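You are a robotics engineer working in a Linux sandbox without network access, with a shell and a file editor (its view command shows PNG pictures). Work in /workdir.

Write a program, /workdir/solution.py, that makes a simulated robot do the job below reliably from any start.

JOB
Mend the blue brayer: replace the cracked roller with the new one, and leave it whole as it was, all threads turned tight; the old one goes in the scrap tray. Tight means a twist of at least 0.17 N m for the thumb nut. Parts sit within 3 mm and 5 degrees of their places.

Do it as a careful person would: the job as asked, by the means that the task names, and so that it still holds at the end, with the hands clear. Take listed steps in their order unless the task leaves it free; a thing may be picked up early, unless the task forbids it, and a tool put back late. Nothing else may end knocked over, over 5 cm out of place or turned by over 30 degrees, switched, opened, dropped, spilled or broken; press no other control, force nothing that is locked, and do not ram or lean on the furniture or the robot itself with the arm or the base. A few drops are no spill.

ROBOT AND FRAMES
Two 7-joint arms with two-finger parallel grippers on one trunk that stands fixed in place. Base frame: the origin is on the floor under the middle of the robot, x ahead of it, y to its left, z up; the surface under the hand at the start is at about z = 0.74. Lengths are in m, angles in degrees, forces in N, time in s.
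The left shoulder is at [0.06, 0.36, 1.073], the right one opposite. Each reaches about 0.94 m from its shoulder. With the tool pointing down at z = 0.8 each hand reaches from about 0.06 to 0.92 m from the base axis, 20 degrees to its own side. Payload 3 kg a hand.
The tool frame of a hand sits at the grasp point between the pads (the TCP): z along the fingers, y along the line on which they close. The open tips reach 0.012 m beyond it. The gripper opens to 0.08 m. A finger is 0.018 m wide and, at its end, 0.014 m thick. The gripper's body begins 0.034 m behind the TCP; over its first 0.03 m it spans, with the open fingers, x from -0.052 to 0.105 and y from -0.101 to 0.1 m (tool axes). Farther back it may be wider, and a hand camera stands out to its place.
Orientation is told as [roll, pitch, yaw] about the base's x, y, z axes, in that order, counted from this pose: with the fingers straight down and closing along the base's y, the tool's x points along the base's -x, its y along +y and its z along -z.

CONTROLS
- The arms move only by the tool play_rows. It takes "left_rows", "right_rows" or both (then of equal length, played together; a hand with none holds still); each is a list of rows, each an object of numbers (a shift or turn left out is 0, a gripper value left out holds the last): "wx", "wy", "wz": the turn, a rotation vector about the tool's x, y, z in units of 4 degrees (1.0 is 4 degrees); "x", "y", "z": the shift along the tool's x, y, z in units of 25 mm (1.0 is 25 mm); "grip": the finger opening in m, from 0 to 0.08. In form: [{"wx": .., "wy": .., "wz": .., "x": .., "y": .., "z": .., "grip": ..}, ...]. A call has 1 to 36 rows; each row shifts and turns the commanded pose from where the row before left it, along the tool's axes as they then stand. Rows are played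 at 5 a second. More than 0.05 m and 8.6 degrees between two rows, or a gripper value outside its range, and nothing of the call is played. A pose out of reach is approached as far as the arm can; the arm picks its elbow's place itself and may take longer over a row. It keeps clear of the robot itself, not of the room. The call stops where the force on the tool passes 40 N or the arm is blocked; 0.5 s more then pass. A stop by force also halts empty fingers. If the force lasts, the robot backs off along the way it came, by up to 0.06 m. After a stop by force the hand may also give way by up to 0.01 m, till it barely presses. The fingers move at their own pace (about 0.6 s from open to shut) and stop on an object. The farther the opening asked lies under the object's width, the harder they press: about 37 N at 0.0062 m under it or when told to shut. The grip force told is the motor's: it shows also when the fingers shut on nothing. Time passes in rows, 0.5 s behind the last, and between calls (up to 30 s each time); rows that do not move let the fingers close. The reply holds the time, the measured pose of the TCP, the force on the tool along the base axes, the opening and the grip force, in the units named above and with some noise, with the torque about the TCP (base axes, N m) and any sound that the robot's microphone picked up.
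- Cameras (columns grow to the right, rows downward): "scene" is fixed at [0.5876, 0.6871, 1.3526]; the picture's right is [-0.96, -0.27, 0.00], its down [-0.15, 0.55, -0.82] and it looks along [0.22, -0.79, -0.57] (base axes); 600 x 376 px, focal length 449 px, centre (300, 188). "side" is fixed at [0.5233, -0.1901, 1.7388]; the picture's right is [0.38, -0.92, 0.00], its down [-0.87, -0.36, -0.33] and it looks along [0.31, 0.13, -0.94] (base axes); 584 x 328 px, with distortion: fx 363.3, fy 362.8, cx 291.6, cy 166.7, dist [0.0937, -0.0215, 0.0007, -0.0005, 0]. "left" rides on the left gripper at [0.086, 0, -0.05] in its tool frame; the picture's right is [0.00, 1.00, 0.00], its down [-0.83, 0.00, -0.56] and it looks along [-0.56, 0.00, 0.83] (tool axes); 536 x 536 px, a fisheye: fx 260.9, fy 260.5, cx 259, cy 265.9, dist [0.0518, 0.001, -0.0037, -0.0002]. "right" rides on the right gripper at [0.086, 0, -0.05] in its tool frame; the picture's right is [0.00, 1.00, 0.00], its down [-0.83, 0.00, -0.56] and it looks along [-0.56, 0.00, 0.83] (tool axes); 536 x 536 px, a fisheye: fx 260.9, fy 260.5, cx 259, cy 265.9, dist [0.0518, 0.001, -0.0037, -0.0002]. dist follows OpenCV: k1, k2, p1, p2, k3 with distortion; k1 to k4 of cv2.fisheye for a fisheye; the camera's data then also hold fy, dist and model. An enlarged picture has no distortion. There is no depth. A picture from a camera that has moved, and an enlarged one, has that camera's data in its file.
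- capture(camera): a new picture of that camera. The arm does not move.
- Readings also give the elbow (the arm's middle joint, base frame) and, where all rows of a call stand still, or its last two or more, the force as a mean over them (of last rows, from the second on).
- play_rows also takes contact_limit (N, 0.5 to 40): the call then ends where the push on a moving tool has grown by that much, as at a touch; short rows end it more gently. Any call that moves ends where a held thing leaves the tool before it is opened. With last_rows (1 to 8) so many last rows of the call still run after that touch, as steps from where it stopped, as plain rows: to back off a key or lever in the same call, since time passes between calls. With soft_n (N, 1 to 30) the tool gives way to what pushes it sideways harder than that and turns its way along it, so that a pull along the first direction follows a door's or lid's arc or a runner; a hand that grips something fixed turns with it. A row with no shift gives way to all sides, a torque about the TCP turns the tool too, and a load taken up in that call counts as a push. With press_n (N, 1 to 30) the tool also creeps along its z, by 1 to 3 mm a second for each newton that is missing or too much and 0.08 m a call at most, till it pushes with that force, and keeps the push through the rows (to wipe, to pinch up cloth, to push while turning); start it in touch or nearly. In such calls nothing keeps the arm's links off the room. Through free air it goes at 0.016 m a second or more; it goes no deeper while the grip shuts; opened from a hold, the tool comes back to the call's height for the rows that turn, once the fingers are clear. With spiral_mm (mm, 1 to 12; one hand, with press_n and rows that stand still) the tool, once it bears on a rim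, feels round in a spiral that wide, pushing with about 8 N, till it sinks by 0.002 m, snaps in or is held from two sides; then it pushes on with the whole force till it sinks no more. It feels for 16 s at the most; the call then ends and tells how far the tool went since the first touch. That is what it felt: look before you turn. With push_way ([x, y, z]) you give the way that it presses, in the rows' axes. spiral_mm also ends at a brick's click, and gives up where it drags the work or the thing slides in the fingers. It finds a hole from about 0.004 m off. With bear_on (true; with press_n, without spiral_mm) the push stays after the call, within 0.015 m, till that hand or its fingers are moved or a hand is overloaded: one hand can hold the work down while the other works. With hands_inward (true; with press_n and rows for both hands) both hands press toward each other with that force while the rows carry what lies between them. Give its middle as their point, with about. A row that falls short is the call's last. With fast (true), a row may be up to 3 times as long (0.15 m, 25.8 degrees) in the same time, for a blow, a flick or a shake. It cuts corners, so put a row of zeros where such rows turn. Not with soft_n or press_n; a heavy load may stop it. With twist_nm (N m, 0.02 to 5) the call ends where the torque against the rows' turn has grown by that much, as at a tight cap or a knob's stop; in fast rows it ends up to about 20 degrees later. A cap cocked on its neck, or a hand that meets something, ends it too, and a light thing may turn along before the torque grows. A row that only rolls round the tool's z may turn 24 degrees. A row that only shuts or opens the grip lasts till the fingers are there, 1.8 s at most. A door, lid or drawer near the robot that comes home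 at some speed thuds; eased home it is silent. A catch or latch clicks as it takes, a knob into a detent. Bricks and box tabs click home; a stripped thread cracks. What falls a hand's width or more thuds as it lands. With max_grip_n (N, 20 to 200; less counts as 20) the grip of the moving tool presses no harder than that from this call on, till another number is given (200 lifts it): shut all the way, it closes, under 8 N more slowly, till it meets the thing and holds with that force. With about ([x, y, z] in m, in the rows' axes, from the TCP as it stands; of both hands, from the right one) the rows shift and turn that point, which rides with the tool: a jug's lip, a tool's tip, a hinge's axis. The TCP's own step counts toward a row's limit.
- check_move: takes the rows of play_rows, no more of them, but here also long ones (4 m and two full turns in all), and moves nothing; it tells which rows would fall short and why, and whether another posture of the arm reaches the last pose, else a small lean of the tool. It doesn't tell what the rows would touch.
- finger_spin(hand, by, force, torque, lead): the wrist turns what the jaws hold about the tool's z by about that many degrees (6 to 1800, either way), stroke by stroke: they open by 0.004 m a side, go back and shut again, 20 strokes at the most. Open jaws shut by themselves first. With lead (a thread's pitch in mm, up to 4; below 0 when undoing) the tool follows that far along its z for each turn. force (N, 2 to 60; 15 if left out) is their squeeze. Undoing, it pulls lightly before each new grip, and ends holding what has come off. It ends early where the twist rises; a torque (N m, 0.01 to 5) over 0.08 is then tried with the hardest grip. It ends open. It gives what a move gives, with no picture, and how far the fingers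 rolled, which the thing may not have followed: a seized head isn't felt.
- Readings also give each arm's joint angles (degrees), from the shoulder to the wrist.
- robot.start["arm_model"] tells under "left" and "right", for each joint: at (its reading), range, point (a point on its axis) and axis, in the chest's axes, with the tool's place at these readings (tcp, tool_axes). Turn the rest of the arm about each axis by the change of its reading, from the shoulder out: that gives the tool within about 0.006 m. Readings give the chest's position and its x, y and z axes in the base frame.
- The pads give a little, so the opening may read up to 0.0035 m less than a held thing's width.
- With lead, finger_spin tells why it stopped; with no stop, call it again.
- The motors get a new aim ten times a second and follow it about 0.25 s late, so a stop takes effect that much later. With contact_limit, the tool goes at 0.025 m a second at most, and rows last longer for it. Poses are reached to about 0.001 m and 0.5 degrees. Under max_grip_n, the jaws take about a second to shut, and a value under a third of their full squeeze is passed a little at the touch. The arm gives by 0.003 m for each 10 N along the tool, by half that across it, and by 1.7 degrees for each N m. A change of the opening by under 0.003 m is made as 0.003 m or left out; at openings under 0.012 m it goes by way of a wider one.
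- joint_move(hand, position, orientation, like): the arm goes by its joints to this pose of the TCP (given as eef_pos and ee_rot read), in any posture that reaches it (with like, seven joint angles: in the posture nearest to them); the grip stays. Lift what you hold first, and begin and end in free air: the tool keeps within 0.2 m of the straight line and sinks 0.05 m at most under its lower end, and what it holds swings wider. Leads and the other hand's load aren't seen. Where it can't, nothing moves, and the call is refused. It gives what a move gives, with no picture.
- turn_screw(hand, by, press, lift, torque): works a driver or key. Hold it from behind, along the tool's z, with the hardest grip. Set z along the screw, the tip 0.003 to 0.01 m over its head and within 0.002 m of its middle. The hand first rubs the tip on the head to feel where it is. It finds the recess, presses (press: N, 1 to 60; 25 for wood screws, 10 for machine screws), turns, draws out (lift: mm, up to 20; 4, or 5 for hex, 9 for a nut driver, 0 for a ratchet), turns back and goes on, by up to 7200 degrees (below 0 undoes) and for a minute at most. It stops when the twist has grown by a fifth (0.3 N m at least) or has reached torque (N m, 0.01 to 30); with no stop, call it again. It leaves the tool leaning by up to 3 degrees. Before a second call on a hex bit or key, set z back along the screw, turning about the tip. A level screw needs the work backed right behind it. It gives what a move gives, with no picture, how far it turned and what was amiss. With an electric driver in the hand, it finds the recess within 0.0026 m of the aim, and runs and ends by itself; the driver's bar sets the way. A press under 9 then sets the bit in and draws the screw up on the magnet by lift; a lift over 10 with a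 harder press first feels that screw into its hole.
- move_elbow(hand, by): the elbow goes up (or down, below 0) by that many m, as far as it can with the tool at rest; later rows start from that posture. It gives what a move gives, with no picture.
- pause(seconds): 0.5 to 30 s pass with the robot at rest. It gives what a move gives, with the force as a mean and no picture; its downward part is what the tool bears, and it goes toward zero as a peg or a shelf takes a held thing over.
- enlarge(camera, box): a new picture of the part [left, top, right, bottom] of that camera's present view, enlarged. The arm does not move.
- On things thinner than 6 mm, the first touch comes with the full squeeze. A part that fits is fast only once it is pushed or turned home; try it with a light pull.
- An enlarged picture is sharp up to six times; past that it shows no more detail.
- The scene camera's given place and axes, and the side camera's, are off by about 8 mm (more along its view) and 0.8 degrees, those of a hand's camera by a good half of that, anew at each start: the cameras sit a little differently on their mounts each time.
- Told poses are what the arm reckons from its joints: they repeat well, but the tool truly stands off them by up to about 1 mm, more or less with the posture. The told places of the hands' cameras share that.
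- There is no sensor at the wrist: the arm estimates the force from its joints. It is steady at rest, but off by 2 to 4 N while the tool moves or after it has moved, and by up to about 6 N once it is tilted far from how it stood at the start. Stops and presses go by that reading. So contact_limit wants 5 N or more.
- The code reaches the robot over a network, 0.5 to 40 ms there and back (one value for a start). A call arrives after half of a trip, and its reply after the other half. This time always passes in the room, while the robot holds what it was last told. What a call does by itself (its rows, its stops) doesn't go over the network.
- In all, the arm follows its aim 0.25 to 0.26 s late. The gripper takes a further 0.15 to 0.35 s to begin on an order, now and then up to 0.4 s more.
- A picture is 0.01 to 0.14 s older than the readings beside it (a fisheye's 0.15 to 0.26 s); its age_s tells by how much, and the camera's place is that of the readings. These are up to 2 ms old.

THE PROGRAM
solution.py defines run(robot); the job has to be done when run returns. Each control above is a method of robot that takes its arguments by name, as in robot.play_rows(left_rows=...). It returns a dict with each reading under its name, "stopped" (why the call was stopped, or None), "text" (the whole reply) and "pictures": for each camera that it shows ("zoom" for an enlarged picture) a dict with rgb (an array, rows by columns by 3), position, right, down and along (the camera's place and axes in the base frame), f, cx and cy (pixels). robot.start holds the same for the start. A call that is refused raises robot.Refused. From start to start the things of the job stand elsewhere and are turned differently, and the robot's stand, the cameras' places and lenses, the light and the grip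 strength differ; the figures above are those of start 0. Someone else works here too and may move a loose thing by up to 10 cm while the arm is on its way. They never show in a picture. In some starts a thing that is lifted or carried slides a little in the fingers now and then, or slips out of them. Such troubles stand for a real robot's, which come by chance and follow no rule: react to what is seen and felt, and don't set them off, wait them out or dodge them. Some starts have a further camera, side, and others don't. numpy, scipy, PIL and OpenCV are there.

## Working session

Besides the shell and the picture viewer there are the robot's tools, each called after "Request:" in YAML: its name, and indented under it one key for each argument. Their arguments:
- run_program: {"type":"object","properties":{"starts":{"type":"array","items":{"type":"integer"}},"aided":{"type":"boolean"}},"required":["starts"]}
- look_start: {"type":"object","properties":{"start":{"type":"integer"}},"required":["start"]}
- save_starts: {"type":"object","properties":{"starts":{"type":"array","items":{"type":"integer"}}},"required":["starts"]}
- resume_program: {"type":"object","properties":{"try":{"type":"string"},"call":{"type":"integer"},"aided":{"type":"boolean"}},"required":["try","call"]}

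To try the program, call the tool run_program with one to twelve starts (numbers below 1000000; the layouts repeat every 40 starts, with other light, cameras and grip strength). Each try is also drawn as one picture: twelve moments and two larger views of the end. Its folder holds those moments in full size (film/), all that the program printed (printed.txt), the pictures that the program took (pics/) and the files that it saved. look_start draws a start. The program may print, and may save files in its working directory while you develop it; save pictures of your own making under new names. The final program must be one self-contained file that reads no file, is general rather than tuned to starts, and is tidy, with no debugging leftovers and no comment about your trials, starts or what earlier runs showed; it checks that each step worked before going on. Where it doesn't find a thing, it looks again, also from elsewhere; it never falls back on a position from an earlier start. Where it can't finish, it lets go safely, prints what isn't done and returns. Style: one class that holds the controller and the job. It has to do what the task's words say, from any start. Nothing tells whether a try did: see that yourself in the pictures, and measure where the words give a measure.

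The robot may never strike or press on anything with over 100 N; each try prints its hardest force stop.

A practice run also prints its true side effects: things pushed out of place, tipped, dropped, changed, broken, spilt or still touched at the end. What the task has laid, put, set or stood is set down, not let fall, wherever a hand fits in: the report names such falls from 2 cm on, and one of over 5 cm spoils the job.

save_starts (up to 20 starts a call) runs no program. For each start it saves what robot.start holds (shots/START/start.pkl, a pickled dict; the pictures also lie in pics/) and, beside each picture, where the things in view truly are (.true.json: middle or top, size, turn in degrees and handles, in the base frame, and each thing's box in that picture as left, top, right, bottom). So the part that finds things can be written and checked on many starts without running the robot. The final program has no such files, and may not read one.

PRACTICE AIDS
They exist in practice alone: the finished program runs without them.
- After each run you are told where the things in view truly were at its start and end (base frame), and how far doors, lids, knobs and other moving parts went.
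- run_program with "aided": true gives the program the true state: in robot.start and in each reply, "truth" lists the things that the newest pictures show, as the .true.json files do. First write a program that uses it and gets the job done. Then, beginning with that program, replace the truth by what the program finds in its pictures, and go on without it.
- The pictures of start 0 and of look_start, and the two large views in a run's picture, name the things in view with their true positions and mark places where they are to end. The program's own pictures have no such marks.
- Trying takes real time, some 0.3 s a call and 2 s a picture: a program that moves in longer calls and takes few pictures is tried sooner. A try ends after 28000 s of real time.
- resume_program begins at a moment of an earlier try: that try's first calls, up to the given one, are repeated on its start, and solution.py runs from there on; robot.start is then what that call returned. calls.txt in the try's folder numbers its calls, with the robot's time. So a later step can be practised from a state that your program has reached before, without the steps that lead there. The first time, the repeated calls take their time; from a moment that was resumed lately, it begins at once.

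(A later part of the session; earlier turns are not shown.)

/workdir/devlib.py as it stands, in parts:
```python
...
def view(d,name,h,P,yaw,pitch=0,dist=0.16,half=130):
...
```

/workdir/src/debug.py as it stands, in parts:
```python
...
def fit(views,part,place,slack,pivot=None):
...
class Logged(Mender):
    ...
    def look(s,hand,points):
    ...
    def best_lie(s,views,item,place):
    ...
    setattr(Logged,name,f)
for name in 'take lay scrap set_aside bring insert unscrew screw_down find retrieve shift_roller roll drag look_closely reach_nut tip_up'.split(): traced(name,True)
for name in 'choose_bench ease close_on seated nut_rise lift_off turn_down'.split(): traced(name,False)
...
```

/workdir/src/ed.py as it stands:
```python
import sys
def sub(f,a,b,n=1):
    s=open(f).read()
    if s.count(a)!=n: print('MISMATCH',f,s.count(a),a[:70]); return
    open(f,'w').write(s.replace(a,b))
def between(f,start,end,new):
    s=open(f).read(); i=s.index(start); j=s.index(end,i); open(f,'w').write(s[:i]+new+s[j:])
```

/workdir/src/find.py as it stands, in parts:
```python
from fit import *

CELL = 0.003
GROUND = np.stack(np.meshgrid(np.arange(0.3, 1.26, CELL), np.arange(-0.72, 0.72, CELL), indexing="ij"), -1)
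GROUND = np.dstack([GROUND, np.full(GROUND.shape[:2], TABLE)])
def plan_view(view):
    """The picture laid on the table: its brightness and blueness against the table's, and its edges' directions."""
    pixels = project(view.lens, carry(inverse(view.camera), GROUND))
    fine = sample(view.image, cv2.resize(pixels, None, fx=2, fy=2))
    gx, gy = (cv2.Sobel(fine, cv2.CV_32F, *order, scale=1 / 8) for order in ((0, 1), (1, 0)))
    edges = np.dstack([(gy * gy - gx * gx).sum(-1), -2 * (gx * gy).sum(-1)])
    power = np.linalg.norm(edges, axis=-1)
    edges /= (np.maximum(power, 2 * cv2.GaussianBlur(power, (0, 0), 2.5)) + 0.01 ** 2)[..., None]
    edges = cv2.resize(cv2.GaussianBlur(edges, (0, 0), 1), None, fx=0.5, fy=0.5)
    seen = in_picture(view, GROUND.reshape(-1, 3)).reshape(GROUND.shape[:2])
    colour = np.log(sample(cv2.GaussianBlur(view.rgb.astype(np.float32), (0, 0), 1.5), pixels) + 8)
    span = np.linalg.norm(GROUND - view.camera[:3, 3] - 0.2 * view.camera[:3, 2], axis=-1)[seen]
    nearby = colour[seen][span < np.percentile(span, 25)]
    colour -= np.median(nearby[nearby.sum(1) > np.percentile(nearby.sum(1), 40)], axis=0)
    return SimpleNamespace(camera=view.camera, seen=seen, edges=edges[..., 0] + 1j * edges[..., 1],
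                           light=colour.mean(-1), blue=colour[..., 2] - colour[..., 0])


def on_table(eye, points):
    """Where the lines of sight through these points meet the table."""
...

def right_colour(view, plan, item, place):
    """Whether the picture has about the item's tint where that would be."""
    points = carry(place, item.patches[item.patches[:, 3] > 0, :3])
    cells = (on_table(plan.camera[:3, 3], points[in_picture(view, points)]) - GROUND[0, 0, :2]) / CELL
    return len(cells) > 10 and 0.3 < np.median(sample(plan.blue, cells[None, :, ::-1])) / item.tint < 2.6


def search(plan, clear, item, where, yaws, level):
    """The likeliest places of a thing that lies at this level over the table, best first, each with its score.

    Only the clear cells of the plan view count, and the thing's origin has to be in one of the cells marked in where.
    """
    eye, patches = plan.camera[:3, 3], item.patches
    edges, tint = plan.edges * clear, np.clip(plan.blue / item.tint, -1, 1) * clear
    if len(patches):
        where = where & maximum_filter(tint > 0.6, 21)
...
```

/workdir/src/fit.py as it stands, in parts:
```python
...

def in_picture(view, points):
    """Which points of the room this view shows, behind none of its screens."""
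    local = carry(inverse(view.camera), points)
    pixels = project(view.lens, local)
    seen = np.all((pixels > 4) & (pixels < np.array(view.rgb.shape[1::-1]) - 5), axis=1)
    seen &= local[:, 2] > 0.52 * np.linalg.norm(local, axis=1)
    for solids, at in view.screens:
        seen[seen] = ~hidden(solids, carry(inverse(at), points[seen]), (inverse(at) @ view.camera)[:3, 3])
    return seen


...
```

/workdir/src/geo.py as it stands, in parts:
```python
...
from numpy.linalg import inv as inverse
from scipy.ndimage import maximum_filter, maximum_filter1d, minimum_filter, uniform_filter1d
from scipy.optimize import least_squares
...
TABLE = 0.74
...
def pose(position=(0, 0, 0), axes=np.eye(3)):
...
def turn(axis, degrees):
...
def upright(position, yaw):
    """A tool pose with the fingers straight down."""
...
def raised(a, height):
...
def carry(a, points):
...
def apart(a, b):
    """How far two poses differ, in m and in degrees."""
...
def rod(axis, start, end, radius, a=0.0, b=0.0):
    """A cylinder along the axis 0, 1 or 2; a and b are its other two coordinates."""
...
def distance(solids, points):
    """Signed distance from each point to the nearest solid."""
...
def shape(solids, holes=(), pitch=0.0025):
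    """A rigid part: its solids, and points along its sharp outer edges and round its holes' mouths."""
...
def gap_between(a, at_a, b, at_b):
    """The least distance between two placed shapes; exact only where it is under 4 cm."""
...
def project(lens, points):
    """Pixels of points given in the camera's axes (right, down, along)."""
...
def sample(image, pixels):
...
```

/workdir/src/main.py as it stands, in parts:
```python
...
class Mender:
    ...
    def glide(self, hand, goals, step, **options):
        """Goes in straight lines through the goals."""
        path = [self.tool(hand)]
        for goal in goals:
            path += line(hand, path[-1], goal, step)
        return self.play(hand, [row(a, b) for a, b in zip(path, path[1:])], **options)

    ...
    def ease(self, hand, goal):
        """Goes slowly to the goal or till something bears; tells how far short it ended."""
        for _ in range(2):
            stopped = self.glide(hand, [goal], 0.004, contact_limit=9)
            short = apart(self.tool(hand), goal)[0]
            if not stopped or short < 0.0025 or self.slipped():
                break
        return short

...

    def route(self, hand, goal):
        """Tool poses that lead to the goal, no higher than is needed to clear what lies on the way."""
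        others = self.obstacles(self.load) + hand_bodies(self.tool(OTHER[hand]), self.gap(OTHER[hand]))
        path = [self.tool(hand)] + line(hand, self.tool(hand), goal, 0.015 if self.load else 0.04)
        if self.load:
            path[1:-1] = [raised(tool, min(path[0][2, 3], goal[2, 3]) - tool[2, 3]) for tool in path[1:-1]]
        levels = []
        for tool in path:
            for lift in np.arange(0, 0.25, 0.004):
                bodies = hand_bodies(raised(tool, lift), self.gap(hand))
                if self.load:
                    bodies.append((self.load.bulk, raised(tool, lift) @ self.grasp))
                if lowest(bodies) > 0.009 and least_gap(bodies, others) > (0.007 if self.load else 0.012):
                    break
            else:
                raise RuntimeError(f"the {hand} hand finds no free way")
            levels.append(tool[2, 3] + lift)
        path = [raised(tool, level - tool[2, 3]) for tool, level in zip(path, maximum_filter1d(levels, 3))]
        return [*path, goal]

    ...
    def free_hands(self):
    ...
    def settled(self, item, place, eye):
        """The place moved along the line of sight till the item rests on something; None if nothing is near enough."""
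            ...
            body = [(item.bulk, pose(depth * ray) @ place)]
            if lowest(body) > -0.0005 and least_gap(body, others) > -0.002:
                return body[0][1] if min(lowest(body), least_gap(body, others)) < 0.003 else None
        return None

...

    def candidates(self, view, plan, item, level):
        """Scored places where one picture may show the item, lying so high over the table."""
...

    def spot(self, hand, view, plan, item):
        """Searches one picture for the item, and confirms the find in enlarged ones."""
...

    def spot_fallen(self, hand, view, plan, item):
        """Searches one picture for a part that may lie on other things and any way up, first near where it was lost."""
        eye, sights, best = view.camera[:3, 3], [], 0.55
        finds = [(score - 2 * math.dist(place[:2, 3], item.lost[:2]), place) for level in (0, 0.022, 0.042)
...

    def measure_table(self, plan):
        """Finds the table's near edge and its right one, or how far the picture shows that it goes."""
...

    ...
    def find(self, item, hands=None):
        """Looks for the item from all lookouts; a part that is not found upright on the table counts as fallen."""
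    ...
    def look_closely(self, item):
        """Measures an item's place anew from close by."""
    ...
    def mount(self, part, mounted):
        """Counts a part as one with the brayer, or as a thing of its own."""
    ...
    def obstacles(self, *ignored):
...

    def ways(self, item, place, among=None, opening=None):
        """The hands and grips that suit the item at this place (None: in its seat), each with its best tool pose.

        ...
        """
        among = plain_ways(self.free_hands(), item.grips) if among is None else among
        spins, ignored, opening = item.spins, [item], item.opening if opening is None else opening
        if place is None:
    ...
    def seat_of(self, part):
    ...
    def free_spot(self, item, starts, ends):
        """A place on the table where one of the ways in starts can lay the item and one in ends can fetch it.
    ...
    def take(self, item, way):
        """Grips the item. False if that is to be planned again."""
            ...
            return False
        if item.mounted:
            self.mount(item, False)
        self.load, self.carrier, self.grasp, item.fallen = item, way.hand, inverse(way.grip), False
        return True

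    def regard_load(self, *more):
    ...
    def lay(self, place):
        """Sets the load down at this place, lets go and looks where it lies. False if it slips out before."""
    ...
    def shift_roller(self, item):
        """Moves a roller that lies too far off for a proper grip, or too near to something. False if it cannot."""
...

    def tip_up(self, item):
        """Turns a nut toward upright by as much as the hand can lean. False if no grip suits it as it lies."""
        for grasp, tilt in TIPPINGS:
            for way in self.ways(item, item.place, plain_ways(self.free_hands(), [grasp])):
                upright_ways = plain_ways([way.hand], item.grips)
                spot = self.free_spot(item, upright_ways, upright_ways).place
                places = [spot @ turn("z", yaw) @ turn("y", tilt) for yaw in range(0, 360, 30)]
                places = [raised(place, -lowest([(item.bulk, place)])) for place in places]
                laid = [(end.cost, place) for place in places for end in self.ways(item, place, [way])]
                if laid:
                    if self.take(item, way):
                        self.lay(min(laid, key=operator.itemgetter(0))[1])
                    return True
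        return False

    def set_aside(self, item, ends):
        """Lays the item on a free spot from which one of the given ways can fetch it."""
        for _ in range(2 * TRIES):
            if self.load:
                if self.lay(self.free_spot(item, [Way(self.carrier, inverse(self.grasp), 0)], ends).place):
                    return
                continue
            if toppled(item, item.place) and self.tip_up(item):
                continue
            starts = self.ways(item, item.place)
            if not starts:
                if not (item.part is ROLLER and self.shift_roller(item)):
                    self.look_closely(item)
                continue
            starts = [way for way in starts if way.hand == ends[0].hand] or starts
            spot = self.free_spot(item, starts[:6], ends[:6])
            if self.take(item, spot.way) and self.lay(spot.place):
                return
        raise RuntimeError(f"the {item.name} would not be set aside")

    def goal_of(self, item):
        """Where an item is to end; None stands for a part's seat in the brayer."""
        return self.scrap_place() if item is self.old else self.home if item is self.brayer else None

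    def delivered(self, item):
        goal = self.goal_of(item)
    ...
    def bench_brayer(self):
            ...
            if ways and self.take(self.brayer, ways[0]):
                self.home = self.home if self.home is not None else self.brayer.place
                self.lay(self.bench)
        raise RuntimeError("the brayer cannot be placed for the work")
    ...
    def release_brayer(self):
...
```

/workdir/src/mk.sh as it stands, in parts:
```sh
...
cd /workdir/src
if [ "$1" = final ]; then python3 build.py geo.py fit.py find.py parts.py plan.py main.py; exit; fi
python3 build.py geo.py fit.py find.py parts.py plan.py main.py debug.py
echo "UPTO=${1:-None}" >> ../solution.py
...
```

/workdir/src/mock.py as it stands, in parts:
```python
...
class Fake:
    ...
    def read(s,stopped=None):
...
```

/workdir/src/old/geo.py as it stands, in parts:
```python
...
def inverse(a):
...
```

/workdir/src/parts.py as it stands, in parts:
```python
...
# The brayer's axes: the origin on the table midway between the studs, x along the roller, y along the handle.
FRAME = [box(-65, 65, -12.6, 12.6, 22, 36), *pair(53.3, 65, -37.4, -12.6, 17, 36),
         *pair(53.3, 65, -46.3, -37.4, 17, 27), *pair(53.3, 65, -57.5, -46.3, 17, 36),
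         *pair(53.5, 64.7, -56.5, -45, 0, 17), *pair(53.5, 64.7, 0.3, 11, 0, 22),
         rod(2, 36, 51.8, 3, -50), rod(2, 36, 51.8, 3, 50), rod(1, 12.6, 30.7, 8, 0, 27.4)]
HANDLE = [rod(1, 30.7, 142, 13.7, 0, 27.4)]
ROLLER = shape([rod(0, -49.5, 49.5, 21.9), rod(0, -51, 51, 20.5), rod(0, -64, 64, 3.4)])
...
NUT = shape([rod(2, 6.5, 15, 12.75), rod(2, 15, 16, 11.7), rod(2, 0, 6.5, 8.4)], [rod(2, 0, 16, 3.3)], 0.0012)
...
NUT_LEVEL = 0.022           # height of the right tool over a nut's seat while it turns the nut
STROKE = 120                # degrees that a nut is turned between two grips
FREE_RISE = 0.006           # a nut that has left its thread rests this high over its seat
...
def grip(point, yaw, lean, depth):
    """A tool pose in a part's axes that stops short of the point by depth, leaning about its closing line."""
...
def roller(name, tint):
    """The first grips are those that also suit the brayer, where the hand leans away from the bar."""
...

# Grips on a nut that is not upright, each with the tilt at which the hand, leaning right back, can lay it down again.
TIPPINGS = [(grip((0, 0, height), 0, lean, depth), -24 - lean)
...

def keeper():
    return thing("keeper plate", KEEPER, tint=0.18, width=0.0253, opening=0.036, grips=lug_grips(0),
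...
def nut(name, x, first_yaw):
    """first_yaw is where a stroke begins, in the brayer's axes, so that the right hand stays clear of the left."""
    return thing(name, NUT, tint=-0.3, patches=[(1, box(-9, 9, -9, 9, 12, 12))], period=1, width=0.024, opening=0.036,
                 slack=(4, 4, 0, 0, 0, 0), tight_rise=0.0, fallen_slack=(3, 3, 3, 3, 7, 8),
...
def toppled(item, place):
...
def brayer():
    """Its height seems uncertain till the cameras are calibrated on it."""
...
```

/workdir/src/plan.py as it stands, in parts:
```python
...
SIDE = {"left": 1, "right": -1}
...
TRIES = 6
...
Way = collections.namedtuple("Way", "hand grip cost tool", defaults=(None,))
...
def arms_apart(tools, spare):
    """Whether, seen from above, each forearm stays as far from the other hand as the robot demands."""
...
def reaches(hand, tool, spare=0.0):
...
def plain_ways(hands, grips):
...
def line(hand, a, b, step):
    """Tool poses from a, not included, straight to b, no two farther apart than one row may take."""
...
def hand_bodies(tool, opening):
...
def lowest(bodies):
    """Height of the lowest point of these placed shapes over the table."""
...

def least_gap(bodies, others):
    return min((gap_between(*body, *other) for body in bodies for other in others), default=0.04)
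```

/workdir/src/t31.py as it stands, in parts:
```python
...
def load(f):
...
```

```bash
cd /workdir/src; cat t31.py t34.py vw.py ../runs/last.sh; ls ../runs/033_*/v*fallen.pkl | wc -l; ls ../runs/03[0-2]_*/v*fallen.pkl ../runs/029_*/v*fallen.pkl 2>/dev/null | wc -l
```

```text
from main import *
from dbg import *
import pickle,glob,sys
def load(f):
    d=pickle.load(open(f,'rb')); V=[]
    for v in d['views']:
        rgb=cv2.imdecode(v['jpg'],1); V.append(SimpleNamespace(lens={**v['lens'],'rgb':rgb},rgb=rgb,image=edge_image(rgb),camera=v['camera'],screens=v['screens'],fingers=v['fingers']))
    return d,V
if __name__=='__main__':
  for f in sorted(glob.glob('../runs/0*/*nut_fallen.pkl')):
    d=pickle.load(open(f,'rb'))
    T=[t for t in d['truth'] or [] if t['name']=='thumb nut']
    print(f[8:30],len(d['views']),np.round(d['views'][0]['camera'][:3,3],2),[(np.round(np.array(t['centre'])*1000).astype(int).tolist(),t['tilt']) for t in T],None if d['place'] is None else np.round(d['place'][:3,3]*1000))
from t31 import *
import time
class Off(Mender):
    def __init__(s,d,V,item):
        s.obs=d['extra']['obstacles']; s.table=d['extra']['table']; s.V=V; s.board=None; s.d=d
    def obstacles(s,*a): return s.obs
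    def look(s,hand,points):
        c=points.mean(0); best=[]
        for v in s.V[1:]:
            p=project(v.lens,carry(inverse(v.camera),points))
            if np.mean(np.all((p>0)&(p<v.rgb.shape[1::-1]),1))>.4: best.append((-v.lens['f'],len(best),v))
        print('   cand',np.round(c*1000),len(best),end=' ')
        return [b[2] for b in sorted(best)[:1 if np.ptp(points,axis=0).max()<.05 else 2]] or [s.V[0]]
    def best_lie(s,*a):
        t=time.process_time(); p,sh=super().best_lie(*a); print('->',None if p is None else (np.round(carry(p,a[1].part.bounds.mid)*1000,1).tolist(),round(math.degrees(math.acos(p[2,2])))),round(sh,2),'cpu %.1f'%(time.process_time()-t)); return p,sh
def item_of(name):
    return nut(name,0,0) if 'nut' in name else keeper() if 'keeper' in name else roller(name,.55 if 'new' in name else .2)
if __name__=='__main__':
  for f in sys.argv[1:]:
    f=glob.glob('../runs/0*_start'+f+'*_fallen.pkl')[0]; d,V=load(f); it=item_of(d['name']); it.fallen=True
    T=[t for t in d['truth'] or [] if t['name'] in d['name']]
    print(f[8:],[(np.round(np.array(t['centre'])*1000).astype(int).tolist(),t['tilt']) for t in T])
    if T: it.lost=np.array(T[1 if '154/v107' in f else 0]['centre'])+(.02,.02,0)
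    m=Off(d,V,it); t=time.process_time(); ok=m.spot('right',V[0],plan_view(V[0]),it); print('  ',ok,'cpu %.1f'%(time.process_time()-t))
"""vw.py out.png cols size files... : overlays of saved views"""
import sys,glob,pickle
from dbg import *
def views_of(f):
    d=pickle.load(open(f,'rb')); out=[]
    for v in d['views']:
        rgb=cv2.imdecode(v['jpg'],1); out.append(SimpleNamespace(lens={**v['lens'],'rgb':rgb},rgb=rgb,image=edge_image(rgb),camera=v['camera'],screens=v['screens'],fingers=v['fingers']))
    return d,out
if __name__=='__main__':
    ims=[]
    for f in sys.argv[4:]:
        d,V=views_of(f)
        for v in V:
            im=overlay(v,[(d['part'],d['place'])] if d['place'] is not None else [],k=2 if int(sys.argv[3])>450 else 1)
            cv2.putText(im,f.split('start')[-1][:-4]+' %.2f'%max([x[-1] for x in d['fits']]+[0]),(5,20*im.shape[0]//500),0,im.shape[0]/900,(255,0,255),1+im.shape[0]//800); ims.append(im)
    sheet(sys.argv[1],ims,int(sys.argv[2]),int(sys.argv[3]))
n=$(grep -n "DROP" $1/log.txt | tail -${4:-1} | head -1 | cut -d: -f1); echo "## $1"; tail -n +$n $1/log.txt | grep -vE "steer miss|stops so far|retrieve|find near|tip_up near|look_closely|set_aside near|ease " | sed -n "/INJECTED\|NATURAL/,\$p" | sed -n "$2" | sed 's/near thumb nut//; s/array//; s/  */ /g' | cut -c1-${3:-150}
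89
94
```

```bash
cd /workdir/src; cat > t36.py <<'E'
from t31 import *
ims=[]
for f in sorted(glob.glob('../runs/033*/*nut_fallen.pkl')):
    d,V=load(f); v=V[0]
    T=[t for t in d['truth'] or [] if t['name']=='thumb nut']
    if not T: continue
    t=min(T,key=lambda t:math.dist(t['centre'],d['extra']['lost']))
    c=np.array(t['centre']); 
    if abs(c[2]-.789)<.001 and t['tilt']==0 and len(T)==1: continue
    p=project(v.lens,carry(inverse(v.camera),c)); r=math.dist(c,v.camera[:3,3])
    if r>.3: continue
    h=int(.06*260/r); M=np.float32([[110/h,0,110-p[0]*110/h],[0,110/h,110-p[1]*110/h]])
    im=cv2.warpAffine(v.rgb,M,(220,220)); cv2.putText(im,f.split('start')[1][:8]+' t%d %s'%(t['tilt'],'-' if d['place'] is None else 'F'),(2,12),0,.42,(255,0,255),1); ims.append(im)
print(len(ims)); ims=ims[:35]; ims+=[np.zeros_like(ims[0])]*(-len(ims)%7)
cv2.imwrite('../view/a.png',np.vstack([np.hstack(ims[i:i+7]) for i in range(0,len(ims),7)])[...,::-1])
E
python3 t36.py
```

```text
55
```

View /workdir/view/a.png

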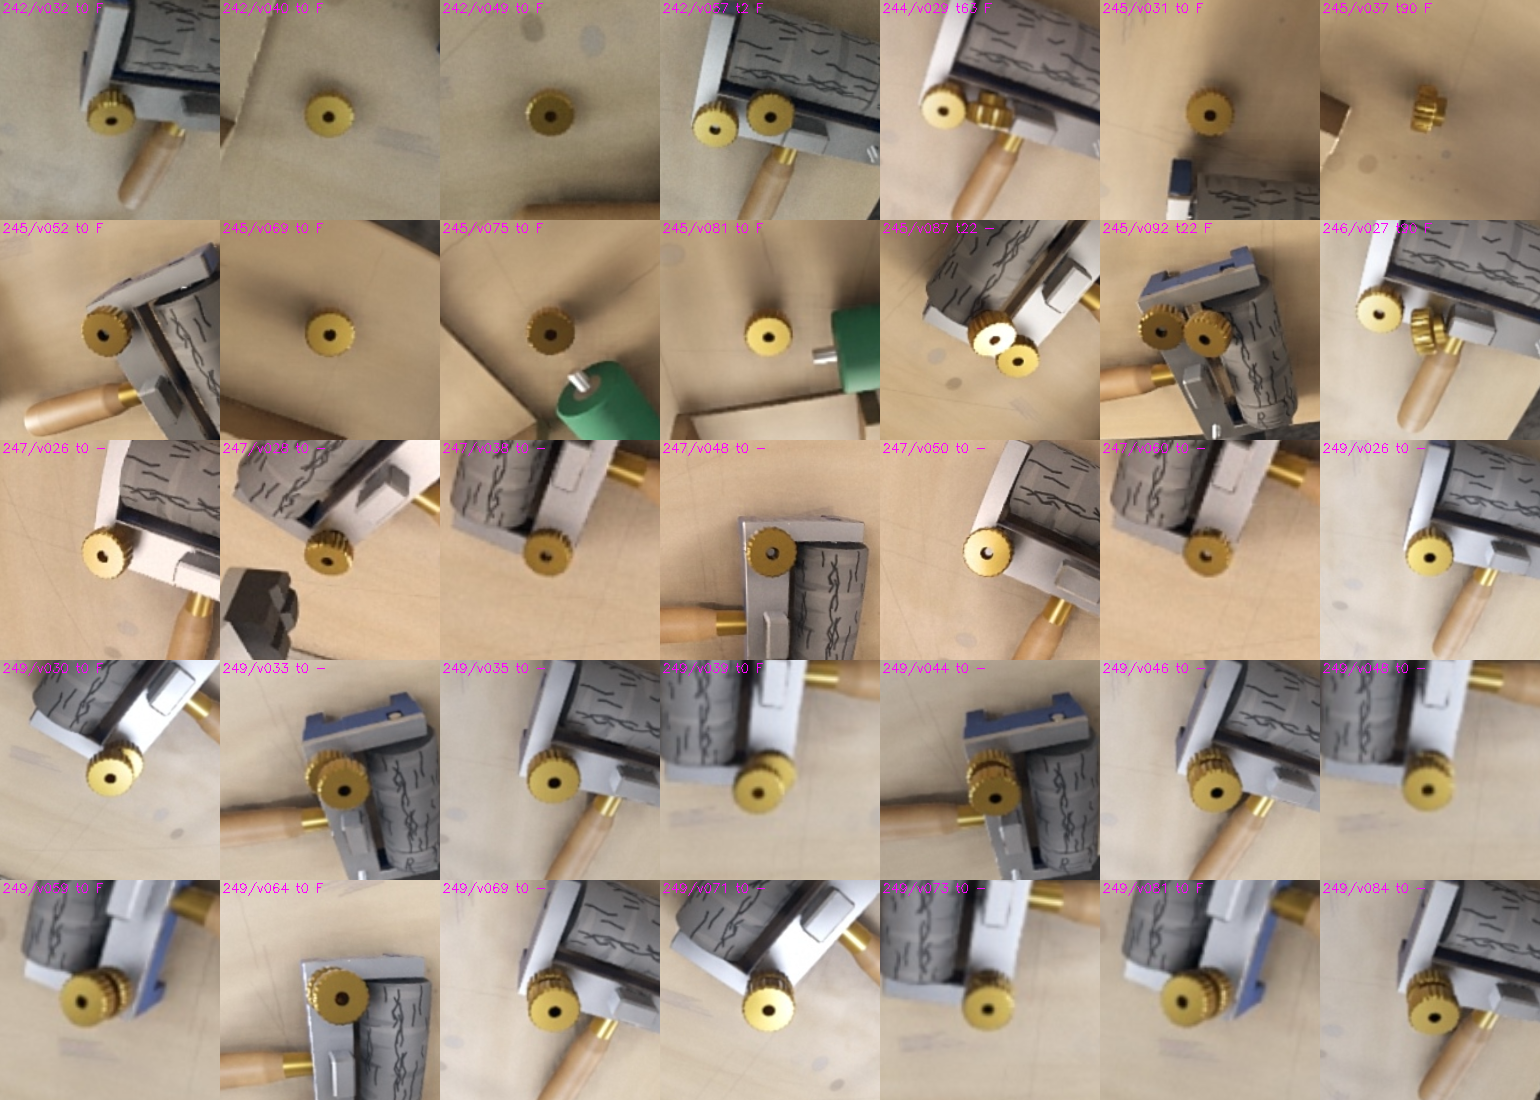

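```bash
cd /workdir/src; cat > t37.py <<'E'
from t31 import *
import random
fs=sorted(glob.glob('../runs/033*/*nut_fallen.pkl')+glob.glob('../runs/029*/*nut_fallen.pkl')); random.seed(1)
by={}
for f in fs: by.setdefault(f.split('/')[2],[]).append(f)
ims=[]
for k,l in list(by.items())[:18]:
    d,V=load(random.choice(l)); v=V[0]
    c=np.log(cv2.GaussianBlur(v.rgb.astype(np.float32),(0,0),1.0)+8)
    pix=project(v.lens,carry(inverse(v.camera),GROUND)); seen=in_picture(v,GROUND.reshape(-1,3)).reshape(GROUND.shape[:2])
    col=sample(c,pix); span=np.linalg.norm(GROUND-v.camera[:3,3]-.2*v.camera[:3,2],axis=-1)[seen]; nb=col[seen][span<np.percentile(span,25)]
    c-=np.median(nb[nb.sum(1)>np.percentile(nb.sum(1),40)],axis=0)
    y=c@np.float32(eval(sys.argv[1]))
    o=(v.rgb*.6).astype(np.uint8); o[y>.15]=(0,120,255); o[y>.25]=(0,255,0); o[y>.4]=(255,0,0)
    ims.append(cv2.resize(o[:400,40:496],(260,228),interpolation=cv2.INTER_AREA))
ims+=[np.zeros_like(ims[0])]*(-len(ims)%6)
cv2.imwrite('../view/a.png',np.vstack([np.hstack(ims[i:i+6]) for i in range(0,len(ims),6)])[...,::-1])
E
python3 t37.py "(-1,2,-1)"
```

```text
(no output)
```

View /workdir/view/a.png

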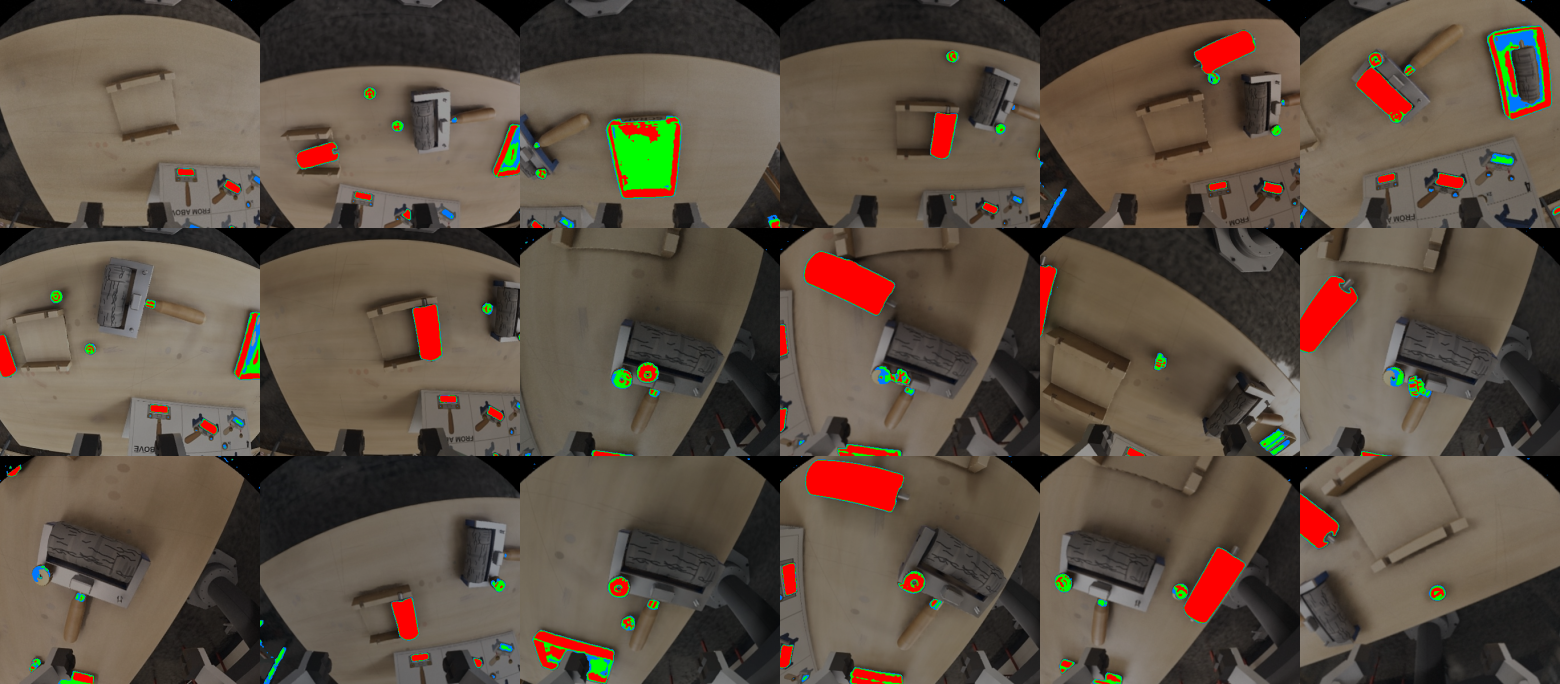

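```bash
cd /workdir/src; for f in geo fit find parts plan main debug; do cp $f.py old/${f}_033.py; done
cat > e1.py <<'E'
from ed import *
sub('geo.py','from scipy.ndimage import maximum_filter,','from scipy.ndimage import label, maximum_filter,')
sub('find.py','''    """The picture laid on the table: its brightness and blueness against the table's, and its edges' directions."""''',
 '''    """The picture laid on the table: its edges' directions, how bright and blue it is, and where it shows brass."""''')
sub('find.py','''    return SimpleNamespace(camera=view.camera, seen=seen, edges=edges[..., 0] + 1j * edges[..., 1],
                           light=colour.mean(-1), blue=colour[..., 2] - colour[..., 0])''',
'''    blue, green = colour @ np.float32([-1, 0, 1]), colour @ np.float32([-1, 2, -1])
    return SimpleNamespace(camera=view.camera, seen=seen, edges=edges[..., 0] + 1j * edges[..., 1],
                           light=colour.mean(-1), blue=blue, brass=(green > 0.12) & (blue < -0.05))''')
between('find.py','def right_colour','def search','''def right_colour(view, plan, item, place):
    """Whether the picture has about the item's colour where that would be."""
    points = carry(place, item.patches[item.patches[:, 3] > 0, :3])
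    cells = (on_table(plan.camera[:3, 3], points[in_picture(view, points)]) - GROUND[0, 0, :2])[None, :, ::-1] / CELL
    if cells.shape[1] < 10:
        return False
    if item.part is NUT:
        return sample(np.float32(plan.brass), cells).mean() > 0.1
    return 0.3 < np.median(sample(plan.blue, cells)) / item.tint < 2.6


''')
sub('find.py','from fit import *','from fit import *\nfrom parts import *')
sub('fit.py','''def in_picture(view, points):
    """Which points of the room this view shows, behind none of its screens."""''','''def in_picture(view, points, screens=None):
    """Which points of the room this view shows, behind none of the screens, which are its own unless given."""''')
sub('fit.py','for solids, at in view.screens:','for solids, at in screens or view.screens:')
sub('parts.py','''FRAME = [box''','''FERRULE = [rod(1, 12.6, 30.7, 8, 0, 27.4)]
FRAME = [box''')
sub('parts.py','rod(2, 36, 51.8, 3, 50), rod(1, 12.6, 30.7, 8, 0, 27.4)]','rod(2, 36, 51.8, 3, 50), *FERRULE]')
between('parts.py','# Grips on a nut that is not upright','def keeper','')
sub('parts.py','width=0.024, opening=0.036,','width=0.024, opening=0.032,')
sub('plan.py','''def least_gap(''','''def head_grips(place):
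    """Grips across the head of a nut that lies anyhow, with the pads' lowest corners a little under its middle."""
    head = np.maximum(carry(place, (0, 0, 0.011)), (-np.inf, -np.inf, TABLE + 0.0075))
    tools = [upright(head, yaw) @ turn("y", lean) for yaw in range(0, 360, 10) for lean in (-24, -12, 0, 15, 30, 48)]
    return [inverse(place) @ raised(tool, np.abs(tool[2, :3]) @ (0.009, 0, 0.012) - under)
            for tool in tools for under in (0.0035, 0.007) if abs(tool[:3, 1] @ place[:3, 2]) < 0.15]


def righted(item, grasp):
    """The pose, about the origin, in which the hand can lay a nut down nearest to upright when it has this grip."""
    tool = max((upright((0, 0, 0), 0) @ turn("y", lean) for lean in range(-24, 46, 3)),
               key=lambda tool: (tool @ inverse(grasp))[2, 2])
    place = pose(axes=(tool @ inverse(grasp))[:3, :3])
    return raised(place, -TABLE - min(lowest([(item.bulk, place)]), lowest(hand_bodies(place @ grasp, item.opening)) - 0.0035))


def least_gap(''')
sub('main.py','''            stopped = self.glide(hand, [goal], 0.004, contact_limit=9)
''','''            way = line(hand, self.tool(hand), goal, 0.0017)
            stopped = self.glide(hand, way[-4:], 0.004, contact_limit=9)
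''')
sub('main.py','''    def route(self, hand, goal):''','''    def detour(self, hand, goal):
        """The stops on the way to the goal. A nut is kept over bare table, where it is easily picked up should it fall."""
        start = self.tool(hand)
        if not self.load or self.load.part is not NUT or apart(start, goal)[0] < 0.05:
            return [goal]

        def cost(stops):
            corners = [(tool @ self.grasp)[:3, 3] for tool in (start, *stops)]
            track = np.concatenate([np.linspace(a, b, int(math.dist(a, b) / 0.002)) for a, b in zip(corners, corners[1:])])
            track[:, 2] = TABLE + 0.028
            room = np.min([distance(body.solids, carry(inverse(at), track)) for body, at in self.obstacles(self.load)], axis=0)
            return np.sum(room < 0.016) + 0.15 * len(track)

        turns = [pose(carry(turn("z", yaw), (0.045, 0, 0))) @ end for end in (start, goal) for yaw in range(0, 360, 15)]
        turns = [tool for tool in turns if reaches(hand, tool)
                 and (not self.steadied or arms_apart({"left": self.tool("left"), "right": tool}, 0))]
        return min([[goal], *([tool, goal] for tool in turns)], key=cost)

    def route(self, hand, goal):''')
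sub('main.py','''        path = [self.tool(hand)] + line(hand, self.tool(hand), goal, 0.015 if self.load else 0.04)
''','''        path = [self.tool(hand)]
        for stop in self.detour(hand, goal):
            path += line(hand, path[-1], stop, 0.015 if self.load else 0.04)
''')
sub('main.py','least_gap(body, others) > -0.002:','least_gap(body, others) > -0.001:')
between('main.py','    def candidates(','    def spot(self','''    def in_range(self, view, item):
        """The cells of the plan view in which the item is sought."""
        eye = view.camera[:3, 3]
        where = np.all((GROUND[..., :2] > (self.table["front"], self.table["right"] - 0.1)) & (GROUND[..., :2] < (1.08, 0.55)), axis=-1)
        return where & (np.linalg.norm(GROUND - eye, axis=-1) < 2 * (eye[2] - TABLE)) if item.fallen else where

    def candidates(self, view, plan, item, level):
        """Scored places where one picture may show the item, lying so high over the table."""
        eye = view.camera[:3, 3]
        lifted = GROUND + (eye - GROUND) * (level + 0.007) / (eye[2] - TABLE)
        clear = minimum_filter(in_picture(view, lifted.reshape(-1, 3)).reshape(plan.seen.shape), 3)
        where = maximum_filter(clear, 15) & self.in_range(view, item)
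        if level:
            tops = [distance(body.solids, carry(inverse(at), GROUND + (0, 0, level))) for body, at in self.obstacles(item)]
            where &= np.min(tops, axis=0) < 0.025
        step = math.degrees(0.0055 / item.part.bounds.half.max())
        yaws = np.arange(-50, 50, step) if item is self.board else np.arange(0, item.period, step)
        return search(plan, clear, item, where, yaws, level)

    def stray_brass(self, view, plan, item):
        """Scored places for a nut on the lines of sight to brass that no known thing accounts for."""
        known = [(FERRULE, self.brayer.place), *((other.bulk.solids, other.place) for other in (self.tray, self.board))]
        known += [(NUT.solids, self.seat_of(other) if other.mounted else other.place) for other in self.nuts if other is not item]
        free = in_picture(view, GROUND.reshape(-1, 3), view.fingers + known).reshape(plan.seen.shape)
        plan.brass &= minimum_filter(free, 5) & self.in_range(view, item)
        eye, (blobs, count) = view.camera[:3, 3], label(maximum_filter(plan.brass, 3))
        blobs = [GROUND[plan.brass & (blobs == n + 1)] for n in range(count)]
        return [(min(len(blob), 30) / 30, pose(eye + (blob.mean(0) - eye) * (1 - (level + 0.008) / (eye[2] - TABLE)) - (0, 0, 0.008)))
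                for blob in blobs if len(blob) > 5 for level in (0, 0.022, 0.044, 0.066)]

''')
between('main.py','        eye, sights, best = view','    def measure_table','''        eye, tried, best = view.camera[:3, 3], [], 0.55
        finds = self.stray_brass(view, plan, item) if item.part is NUT else [
            find for level in (0, 0.022, 0.042) for find in self.candidates(view, plan, item, level) if find[0] > 0.6]
        for _, place in sorted(finds, key=lambda find: 2 * math.dist(find[1][:2, 3], item.lost[:2]) - find[0]):
            place = self.settled(item, place, eye)
            if (place is not None and len(tried) < 4 and right_colour(view, plan, item, place)
                    and all(apart(place, other)[0] > 0.008 or apart(place, other)[1] > 20 for other in tried)):
                tried.append(place)
                place, share = self.best_lie(self.look(hand, carry(place, 1.2 * item.part.points)), item, place)
                if share > best and right_colour(view, plan, item, place):
                    item.place, best = place, share
        return item.place is not None

''')
sub('main.py','def ways(self, item, place, among=None, opening=None):','def ways(self, item, place, among=None, opening=None, spins=None):')
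sub('main.py','spins, ignored, opening = item.spins, [item]','spins, ignored, opening = spins or item.spins, [item]')
between('main.py','    def tip_up(','    def goal_of','''    def tip_up(self, item):
        """Takes a fallen nut to a free spot and lays it as near upright as the hand can lean. False if no grip suits it."""
        grips = [(grasp, max(0.9 - righted(item, grasp)[2, 2], 0)) for grasp in head_grips(item.place)]
        ways = [Way(hand, grasp, 5 * askew) for hand in self.free_hands() for grasp, askew in grips]
        for way in self.ways(item, item.place, ways, spins=[np.eye(4)])[:10]:
            upright_ways = plain_ways([way.hand], item.grips)
            spot = self.free_spot(item, upright_ways, upright_ways).place
            places = [spot @ turn("z", yaw) @ righted(item, way.grip) for yaw in range(0, 360, 30)]
            laid = [(end.cost, place) for place in places for end in self.ways(item, place, [way])]
            if laid:
                if self.take(item, way):
                    self.lay(min(laid, key=operator.itemgetter(0))[1])
                return True
        return False

    def make_room(self, item):
        """Does what may help where no grip suits a loose item."""
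        if item.part is ROLLER and self.shift_roller(item):
            return
        self.look_closely(item)
        beside = gap_between(item.bulk, item.place, self.brayer.bulk, self.brayer.place) < 0.025
        if item is not self.brayer and not item.mounted and beside and item.place[2, 3] < TABLE + 0.028:
            self.release_brayer()
            self.set_aside(self.brayer, plain_ways(SIDE, self.brayer.grips))

    def set_aside(self, item, ends):
        """Lays the item on a free spot from which one of the given ways can fetch it."""
        for _ in range(2 * TRIES):
            if self.load:
                if self.lay(self.free_spot(item, [Way(self.carrier, inverse(self.grasp), 0)], ends).place):
                    return
                continue
            starts = [] if toppled(item, item.place) else self.ways(item, item.place)
            if not starts:
                if not (item.part is NUT and self.tip_up(item)):
                    self.make_room(item)
                continue
            starts = [way for way in starts if way.hand == ends[0].hand] or starts
            spot = self.free_spot(item, starts[:6], ends[:6])
            if self.take(item, spot.way) and self.lay(spot.place):
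                return
        raise RuntimeError(f"the {item.name} would not be set aside")

''')
sub('main.py','''                self.home = self.home if self.home is not None else self.brayer.place
''','')
sub('main.py','''        if item.mounted:
            self.mount(item, False)
        self.load, self.carrier''','''        if item.mounted:
            self.mount(item, False)
        if item is self.brayer and self.home is None:
            self.home = item.place
        self.load, self.carrier''')
sub('debug.py',"reach_nut tip_up'","reach_nut tip_up make_room'")
sub('mk.sh','geo.py fit.py find.py parts.py plan.py main.py;','geo.py parts.py fit.py find.py plan.py main.py;')
sub('mk.sh','geo.py fit.py find.py parts.py plan.py main.py debug.py','geo.py parts.py fit.py find.py plan.py main.py debug.py')
E
python3 e1.py; cat build.py; grep -n "0\.032" main.py | cut -c1-140; sed -n '/def ease/,/return short/p' main.py
```

```text
import sys,re
out=[]
for f in sys.argv[1:]:
    s=open('/workdir/src/'+f).read()
    s=re.sub(r'^from (geo|fit|parts|xctl|find|plan|main) import \*\n','',s,flags=re.M)
    out.append(s.strip('\n'))
open('/workdir/solution.py','w').write('\n\n\n'.join(out)+'\n')
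475:        return poses + [("right", bench @ part.seat @ upright((0, 0, NUT_LEVEL), part.first_yaw + turned), 0.032)
830:        return [{"grip": 0.032}, *map(row, path, path[1:]), *self.roll_to(yaw), {}]
849:        self.back_out("right", 0.032)
859:            tool = self.approach("right", self.brayer.place @ on_nut, 0.032, self.brayer)
864:                self.back_out("right", 0.032)
875:            self.back_out("right", 0.032)
938:                self.back_out("right", 0.032)
1022:            self.back_out("right", max(self.gap("right"), 0.032))
    def ease(self, hand, goal):
        """Goes slowly to the goal or till something bears; tells how far short it ended."""
        for _ in range(2):
            way = line(hand, self.tool(hand), goal, 0.0017)
            stopped = self.glide(hand, way[-4:], 0.004, contact_limit=9)
            short = apart(self.tool(hand), goal)[0]
            if not stopped or short < 0.0025 or self.slipped():
                break
        return short
```

```bash
cd /workdir/src; cat > e2.py <<'E'
from ed import *
between('main.py','    def make_room(','    def set_aside','''    def make_room(self, item, looked):
        """Where no grip suits an item, it is shifted or looked at anew; after that, the brayer is taken from beside it."""
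        if item.part is ROLLER and self.shift_roller(item):
            return
        if looked and item is not self.brayer and not item.mounted and item.place[2, 3] < TABLE + 0.028 and gap_between(
                item.bulk, item.place, self.brayer.bulk, self.brayer.place) < 0.025:
            self.release_brayer()
            self.set_aside(self.brayer, plain_ways(SIDE, self.brayer.grips))
        self.look_closely(item)

''')
sub('main.py','''        for _ in range(2 * TRIES):
            if self.load:
                if self.lay(''','''        for attempt in range(2 * TRIES):
            if self.load:
                if self.lay(''')
sub('main.py','self.make_room(item)','self.make_room(item, looked=attempt > 0)')
import re
s=open('main.py').read(); s=s.replace('0.032)','NUT_OPENING)').replace('{"grip": 0.032}','{"grip": NUT_OPENING}').replace('on_nut, 0.032,','on_nut, NUT_OPENING,'); open('main.py','w').write(s)
sub('parts.py','width=0.024, opening=0.032,','width=0.024, opening=NUT_OPENING,')
sub('parts.py','STROKE = 120 ','NUT_OPENING = 0.032\nSTROKE = 120 ')
E
python3 e2.py; cat > t34.py <<'E'
from t31 import *
import time
V_=len(sys.argv)<4
class Off(Mender):
    def __init__(s,d,V,item):
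        s.obs=o=d['extra']['obstacles']; s.table=d['extra']['table']; s.V=V; s.d=d
        s.board,s.tray,s.brayer=[SimpleNamespace(bulk=b,place=p) for b,p in o[:3]]
        s.nuts=[SimpleNamespace(mounted=False,place=p) for b,p in o[3:] if b.radius<.025]
        s.nuts+=[SimpleNamespace(mounted=False,place=s.brayer.place@pose((x.mid[0],0,.041))) for x in s.brayer.bulk.solids if abs(x.half[0]-.01275)<1e-6]
        s.log=[]
    def obstacles(s,*a): return s.obs
    def look(s,hand,points):
        c=points.mean(0); best=[]
        for v in s.V[1:]:
            p=project(v.lens,carry(inverse(v.camera),points))
            if np.mean(np.all((p>0)&(p<v.rgb.shape[1::-1]),1))>.6: best.append((-v.lens['f'],len(best),v))
        s.log.append('%s%s'%(np.round(c*1000).astype(int),'z' if best else 'p'))
        return [b[2] for b in sorted(best)[:1 if np.ptp(points,axis=0).max()<.05 else 2]] or [s.V[0]]
    def best_lie(s,*a):
        p,sh=super().best_lie(*a); s.log[-1]+='%.2f'%sh; return p,sh
def item_of(name):
    return nut(name,0,0) if 'nut' in name else keeper() if 'keeper' in name else roller(name,.55 if 'new' in name else .2)
if __name__=='__main__':
  for f in sys.argv[1:]:
   for f in sorted(glob.glob('../runs/0*_start'+f+'*_fallen.pkl'))[:4]:
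    d,V=load(f); it=item_of(d['name']); it.fallen=True
    T=[t for t in d['truth'] or [] if t['name'] in d['name']]
    it.lost=d['extra']['lost']
    m=Off(d,V,it); t=time.process_time(); ok=m.spot('right',V[0],plan_view(V[0]),it)
    T=[t for t in T if all(math.dist(t['centre'],carry(n.place,(0,0,.008)))>.006 for n in m.nuts) or it.part is not NUT]
    print(f.split('start')[1][:8],[(np.round(np.array(t['centre'])*1000).astype(int).tolist(),t['tilt']) for t in T],'=>',ok and (np.round(carry(it.place,it.part.bounds.mid)*1000).astype(int).tolist(),round(math.degrees(math.acos(it.place[2,2])))),' '.join(m.log))
E
export OMP_NUM_THREADS=1 OPENBLAS_NUM_THREADS=1; (python3 t34.py 241/ 242/v057 244/ 245/v03 245/v087 245/v092 246/ 247/ > /tmp/a.txt 2>&1 &  python3 t34.py 249/ 250/ 252/ 254/ 255/ 256/ > /tmp/b.txt 2>&1; wait); cat /tmp/a.txt /tmp/b.txt | cut -c1-200
```

```text
241/v026 [] => ([636, 16, 749], 177) [613  32 804]p0.47 [633  13 760]p0.69 [637   9 752]p0.66
241/v028 [] => False [638  40 804]p0.28 [637   7 752]p0.72
241/v033 [] => ([636, 14, 748], 178) [636  14 752]z0.72
242/v057 [([648, -197, 789], 2)] => ([648, -197, 789], 2) [ 648 -197  794]z0.73 [ 649 -203  804]z0.76
244/v029 [([671, -181, 793], 63)] => ([671, -180, 792], 60) [ 673 -187  804]z0.68 [ 671 -176  787]z0.65
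245/v031 [([739, -85, 748], 0)] => ([739, -85, 748], 1) [739 -83 752]z0.65
245/v037 [([669, -190, 753], 90)] => ([669, -190, 753], 91) [ 672 -190  752]z0.62
245/v087 [([722, -17, 795], 22)] => False [718 -23 803]p0.79
245/v092 [([722, -17, 795], 22)] => ([722, -17, 796], 22) [720 -17 802]z0.69 [690 -12 752]z0.33
246/v027 [([635, -151, 794], 90)] => ([635, -150, 794], 89) [ 639 -155  805]z0.64 [ 637 -141  787]z0.63 [ 634 -114  752]z0.00
247/v026 [([835, 180, 752], 90)] => False 
247/v028 [([835, 180, 752], 90)] => False 
247/v030 [([835, 180, 752], 90)] => False [ 846 -295  806]p0.58 [ 875 -307  775]p0.49 [830 173 752]z0.44
247/v032 [([835, 180, 752], 90)] => ([835, 179, 753], 90) [ 840 -228  765]z0.46 [831 177 761]z0.75 [838 176 752]z0.75
249/v026 [([737, -192, 805], 0)] => False 
249/v030 [([737, -192, 805], 0)] => ([738, -191, 804], 0) [ 750 -190  808]z0.80 [ 766 -181  782]z0.00 [ 787 -171  752]z0.41
249/v033 [([737, -192, 805], 0)] => False [ 725 -194  808]z0.63 [ 712 -192  792]z0.51
249/v035 [([737, -192, 805], 0)] => False 
250/v029 [([622, -6, 753], 90)] => ([622, -6, 753], 87) [624  -8 761]z0.68 [622   1 752]z0.68
252/v026 [([734, -108, 753], 90)] => False 
252/v028 [([734, -108, 753], 90)] => ([735, -109, 753], 87) [733 -98 752]p0.75 [ 730 -101  759]p0.75 [ 719 -111  792]p0.40 [ 715 -115  803]p0.48
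252/v030 [([734, -108, 753], 90)] => ([735, -107, 752], 90) [734 -97 752]z0.67 [ 718 -111  792]z0.38 [ 713 -115  803]z0.38
252/v035 [([734, -108, 753], 90)] => ([732, -107, 753], 91) [ 733 -107  753]z0.71
254/v029 [([600, -50, 748], 180)] => ([600, -49, 749], 178) [603 -55 759]z0.77 [600 -51 752]z0.77
255/v027 [([752, -41, 748], 0)] => ([751, -41, 749], 1) [751 -39 752]z0.77
255/v036 [([608, -273, 748], 180)] => ([609, -274, 748], 178) [ 609 -274  752]z0.69
255/v044 [([572, -282, 748], 0)] => ([570, -282, 748], 1) [ 569 -281  752]z0.67
255/v052 [([646, -95, 795], 24)] => ([645, -95, 794], 24) [643 -97 802]z0.73
256/v026 [([696, -19, 748], 180)] => False [674  -5 803]p0.48 [693 -24 760]p0.62 [697 -27 752]p0.62
256/v030 [([696, -19, 748], 180)] => False 
```

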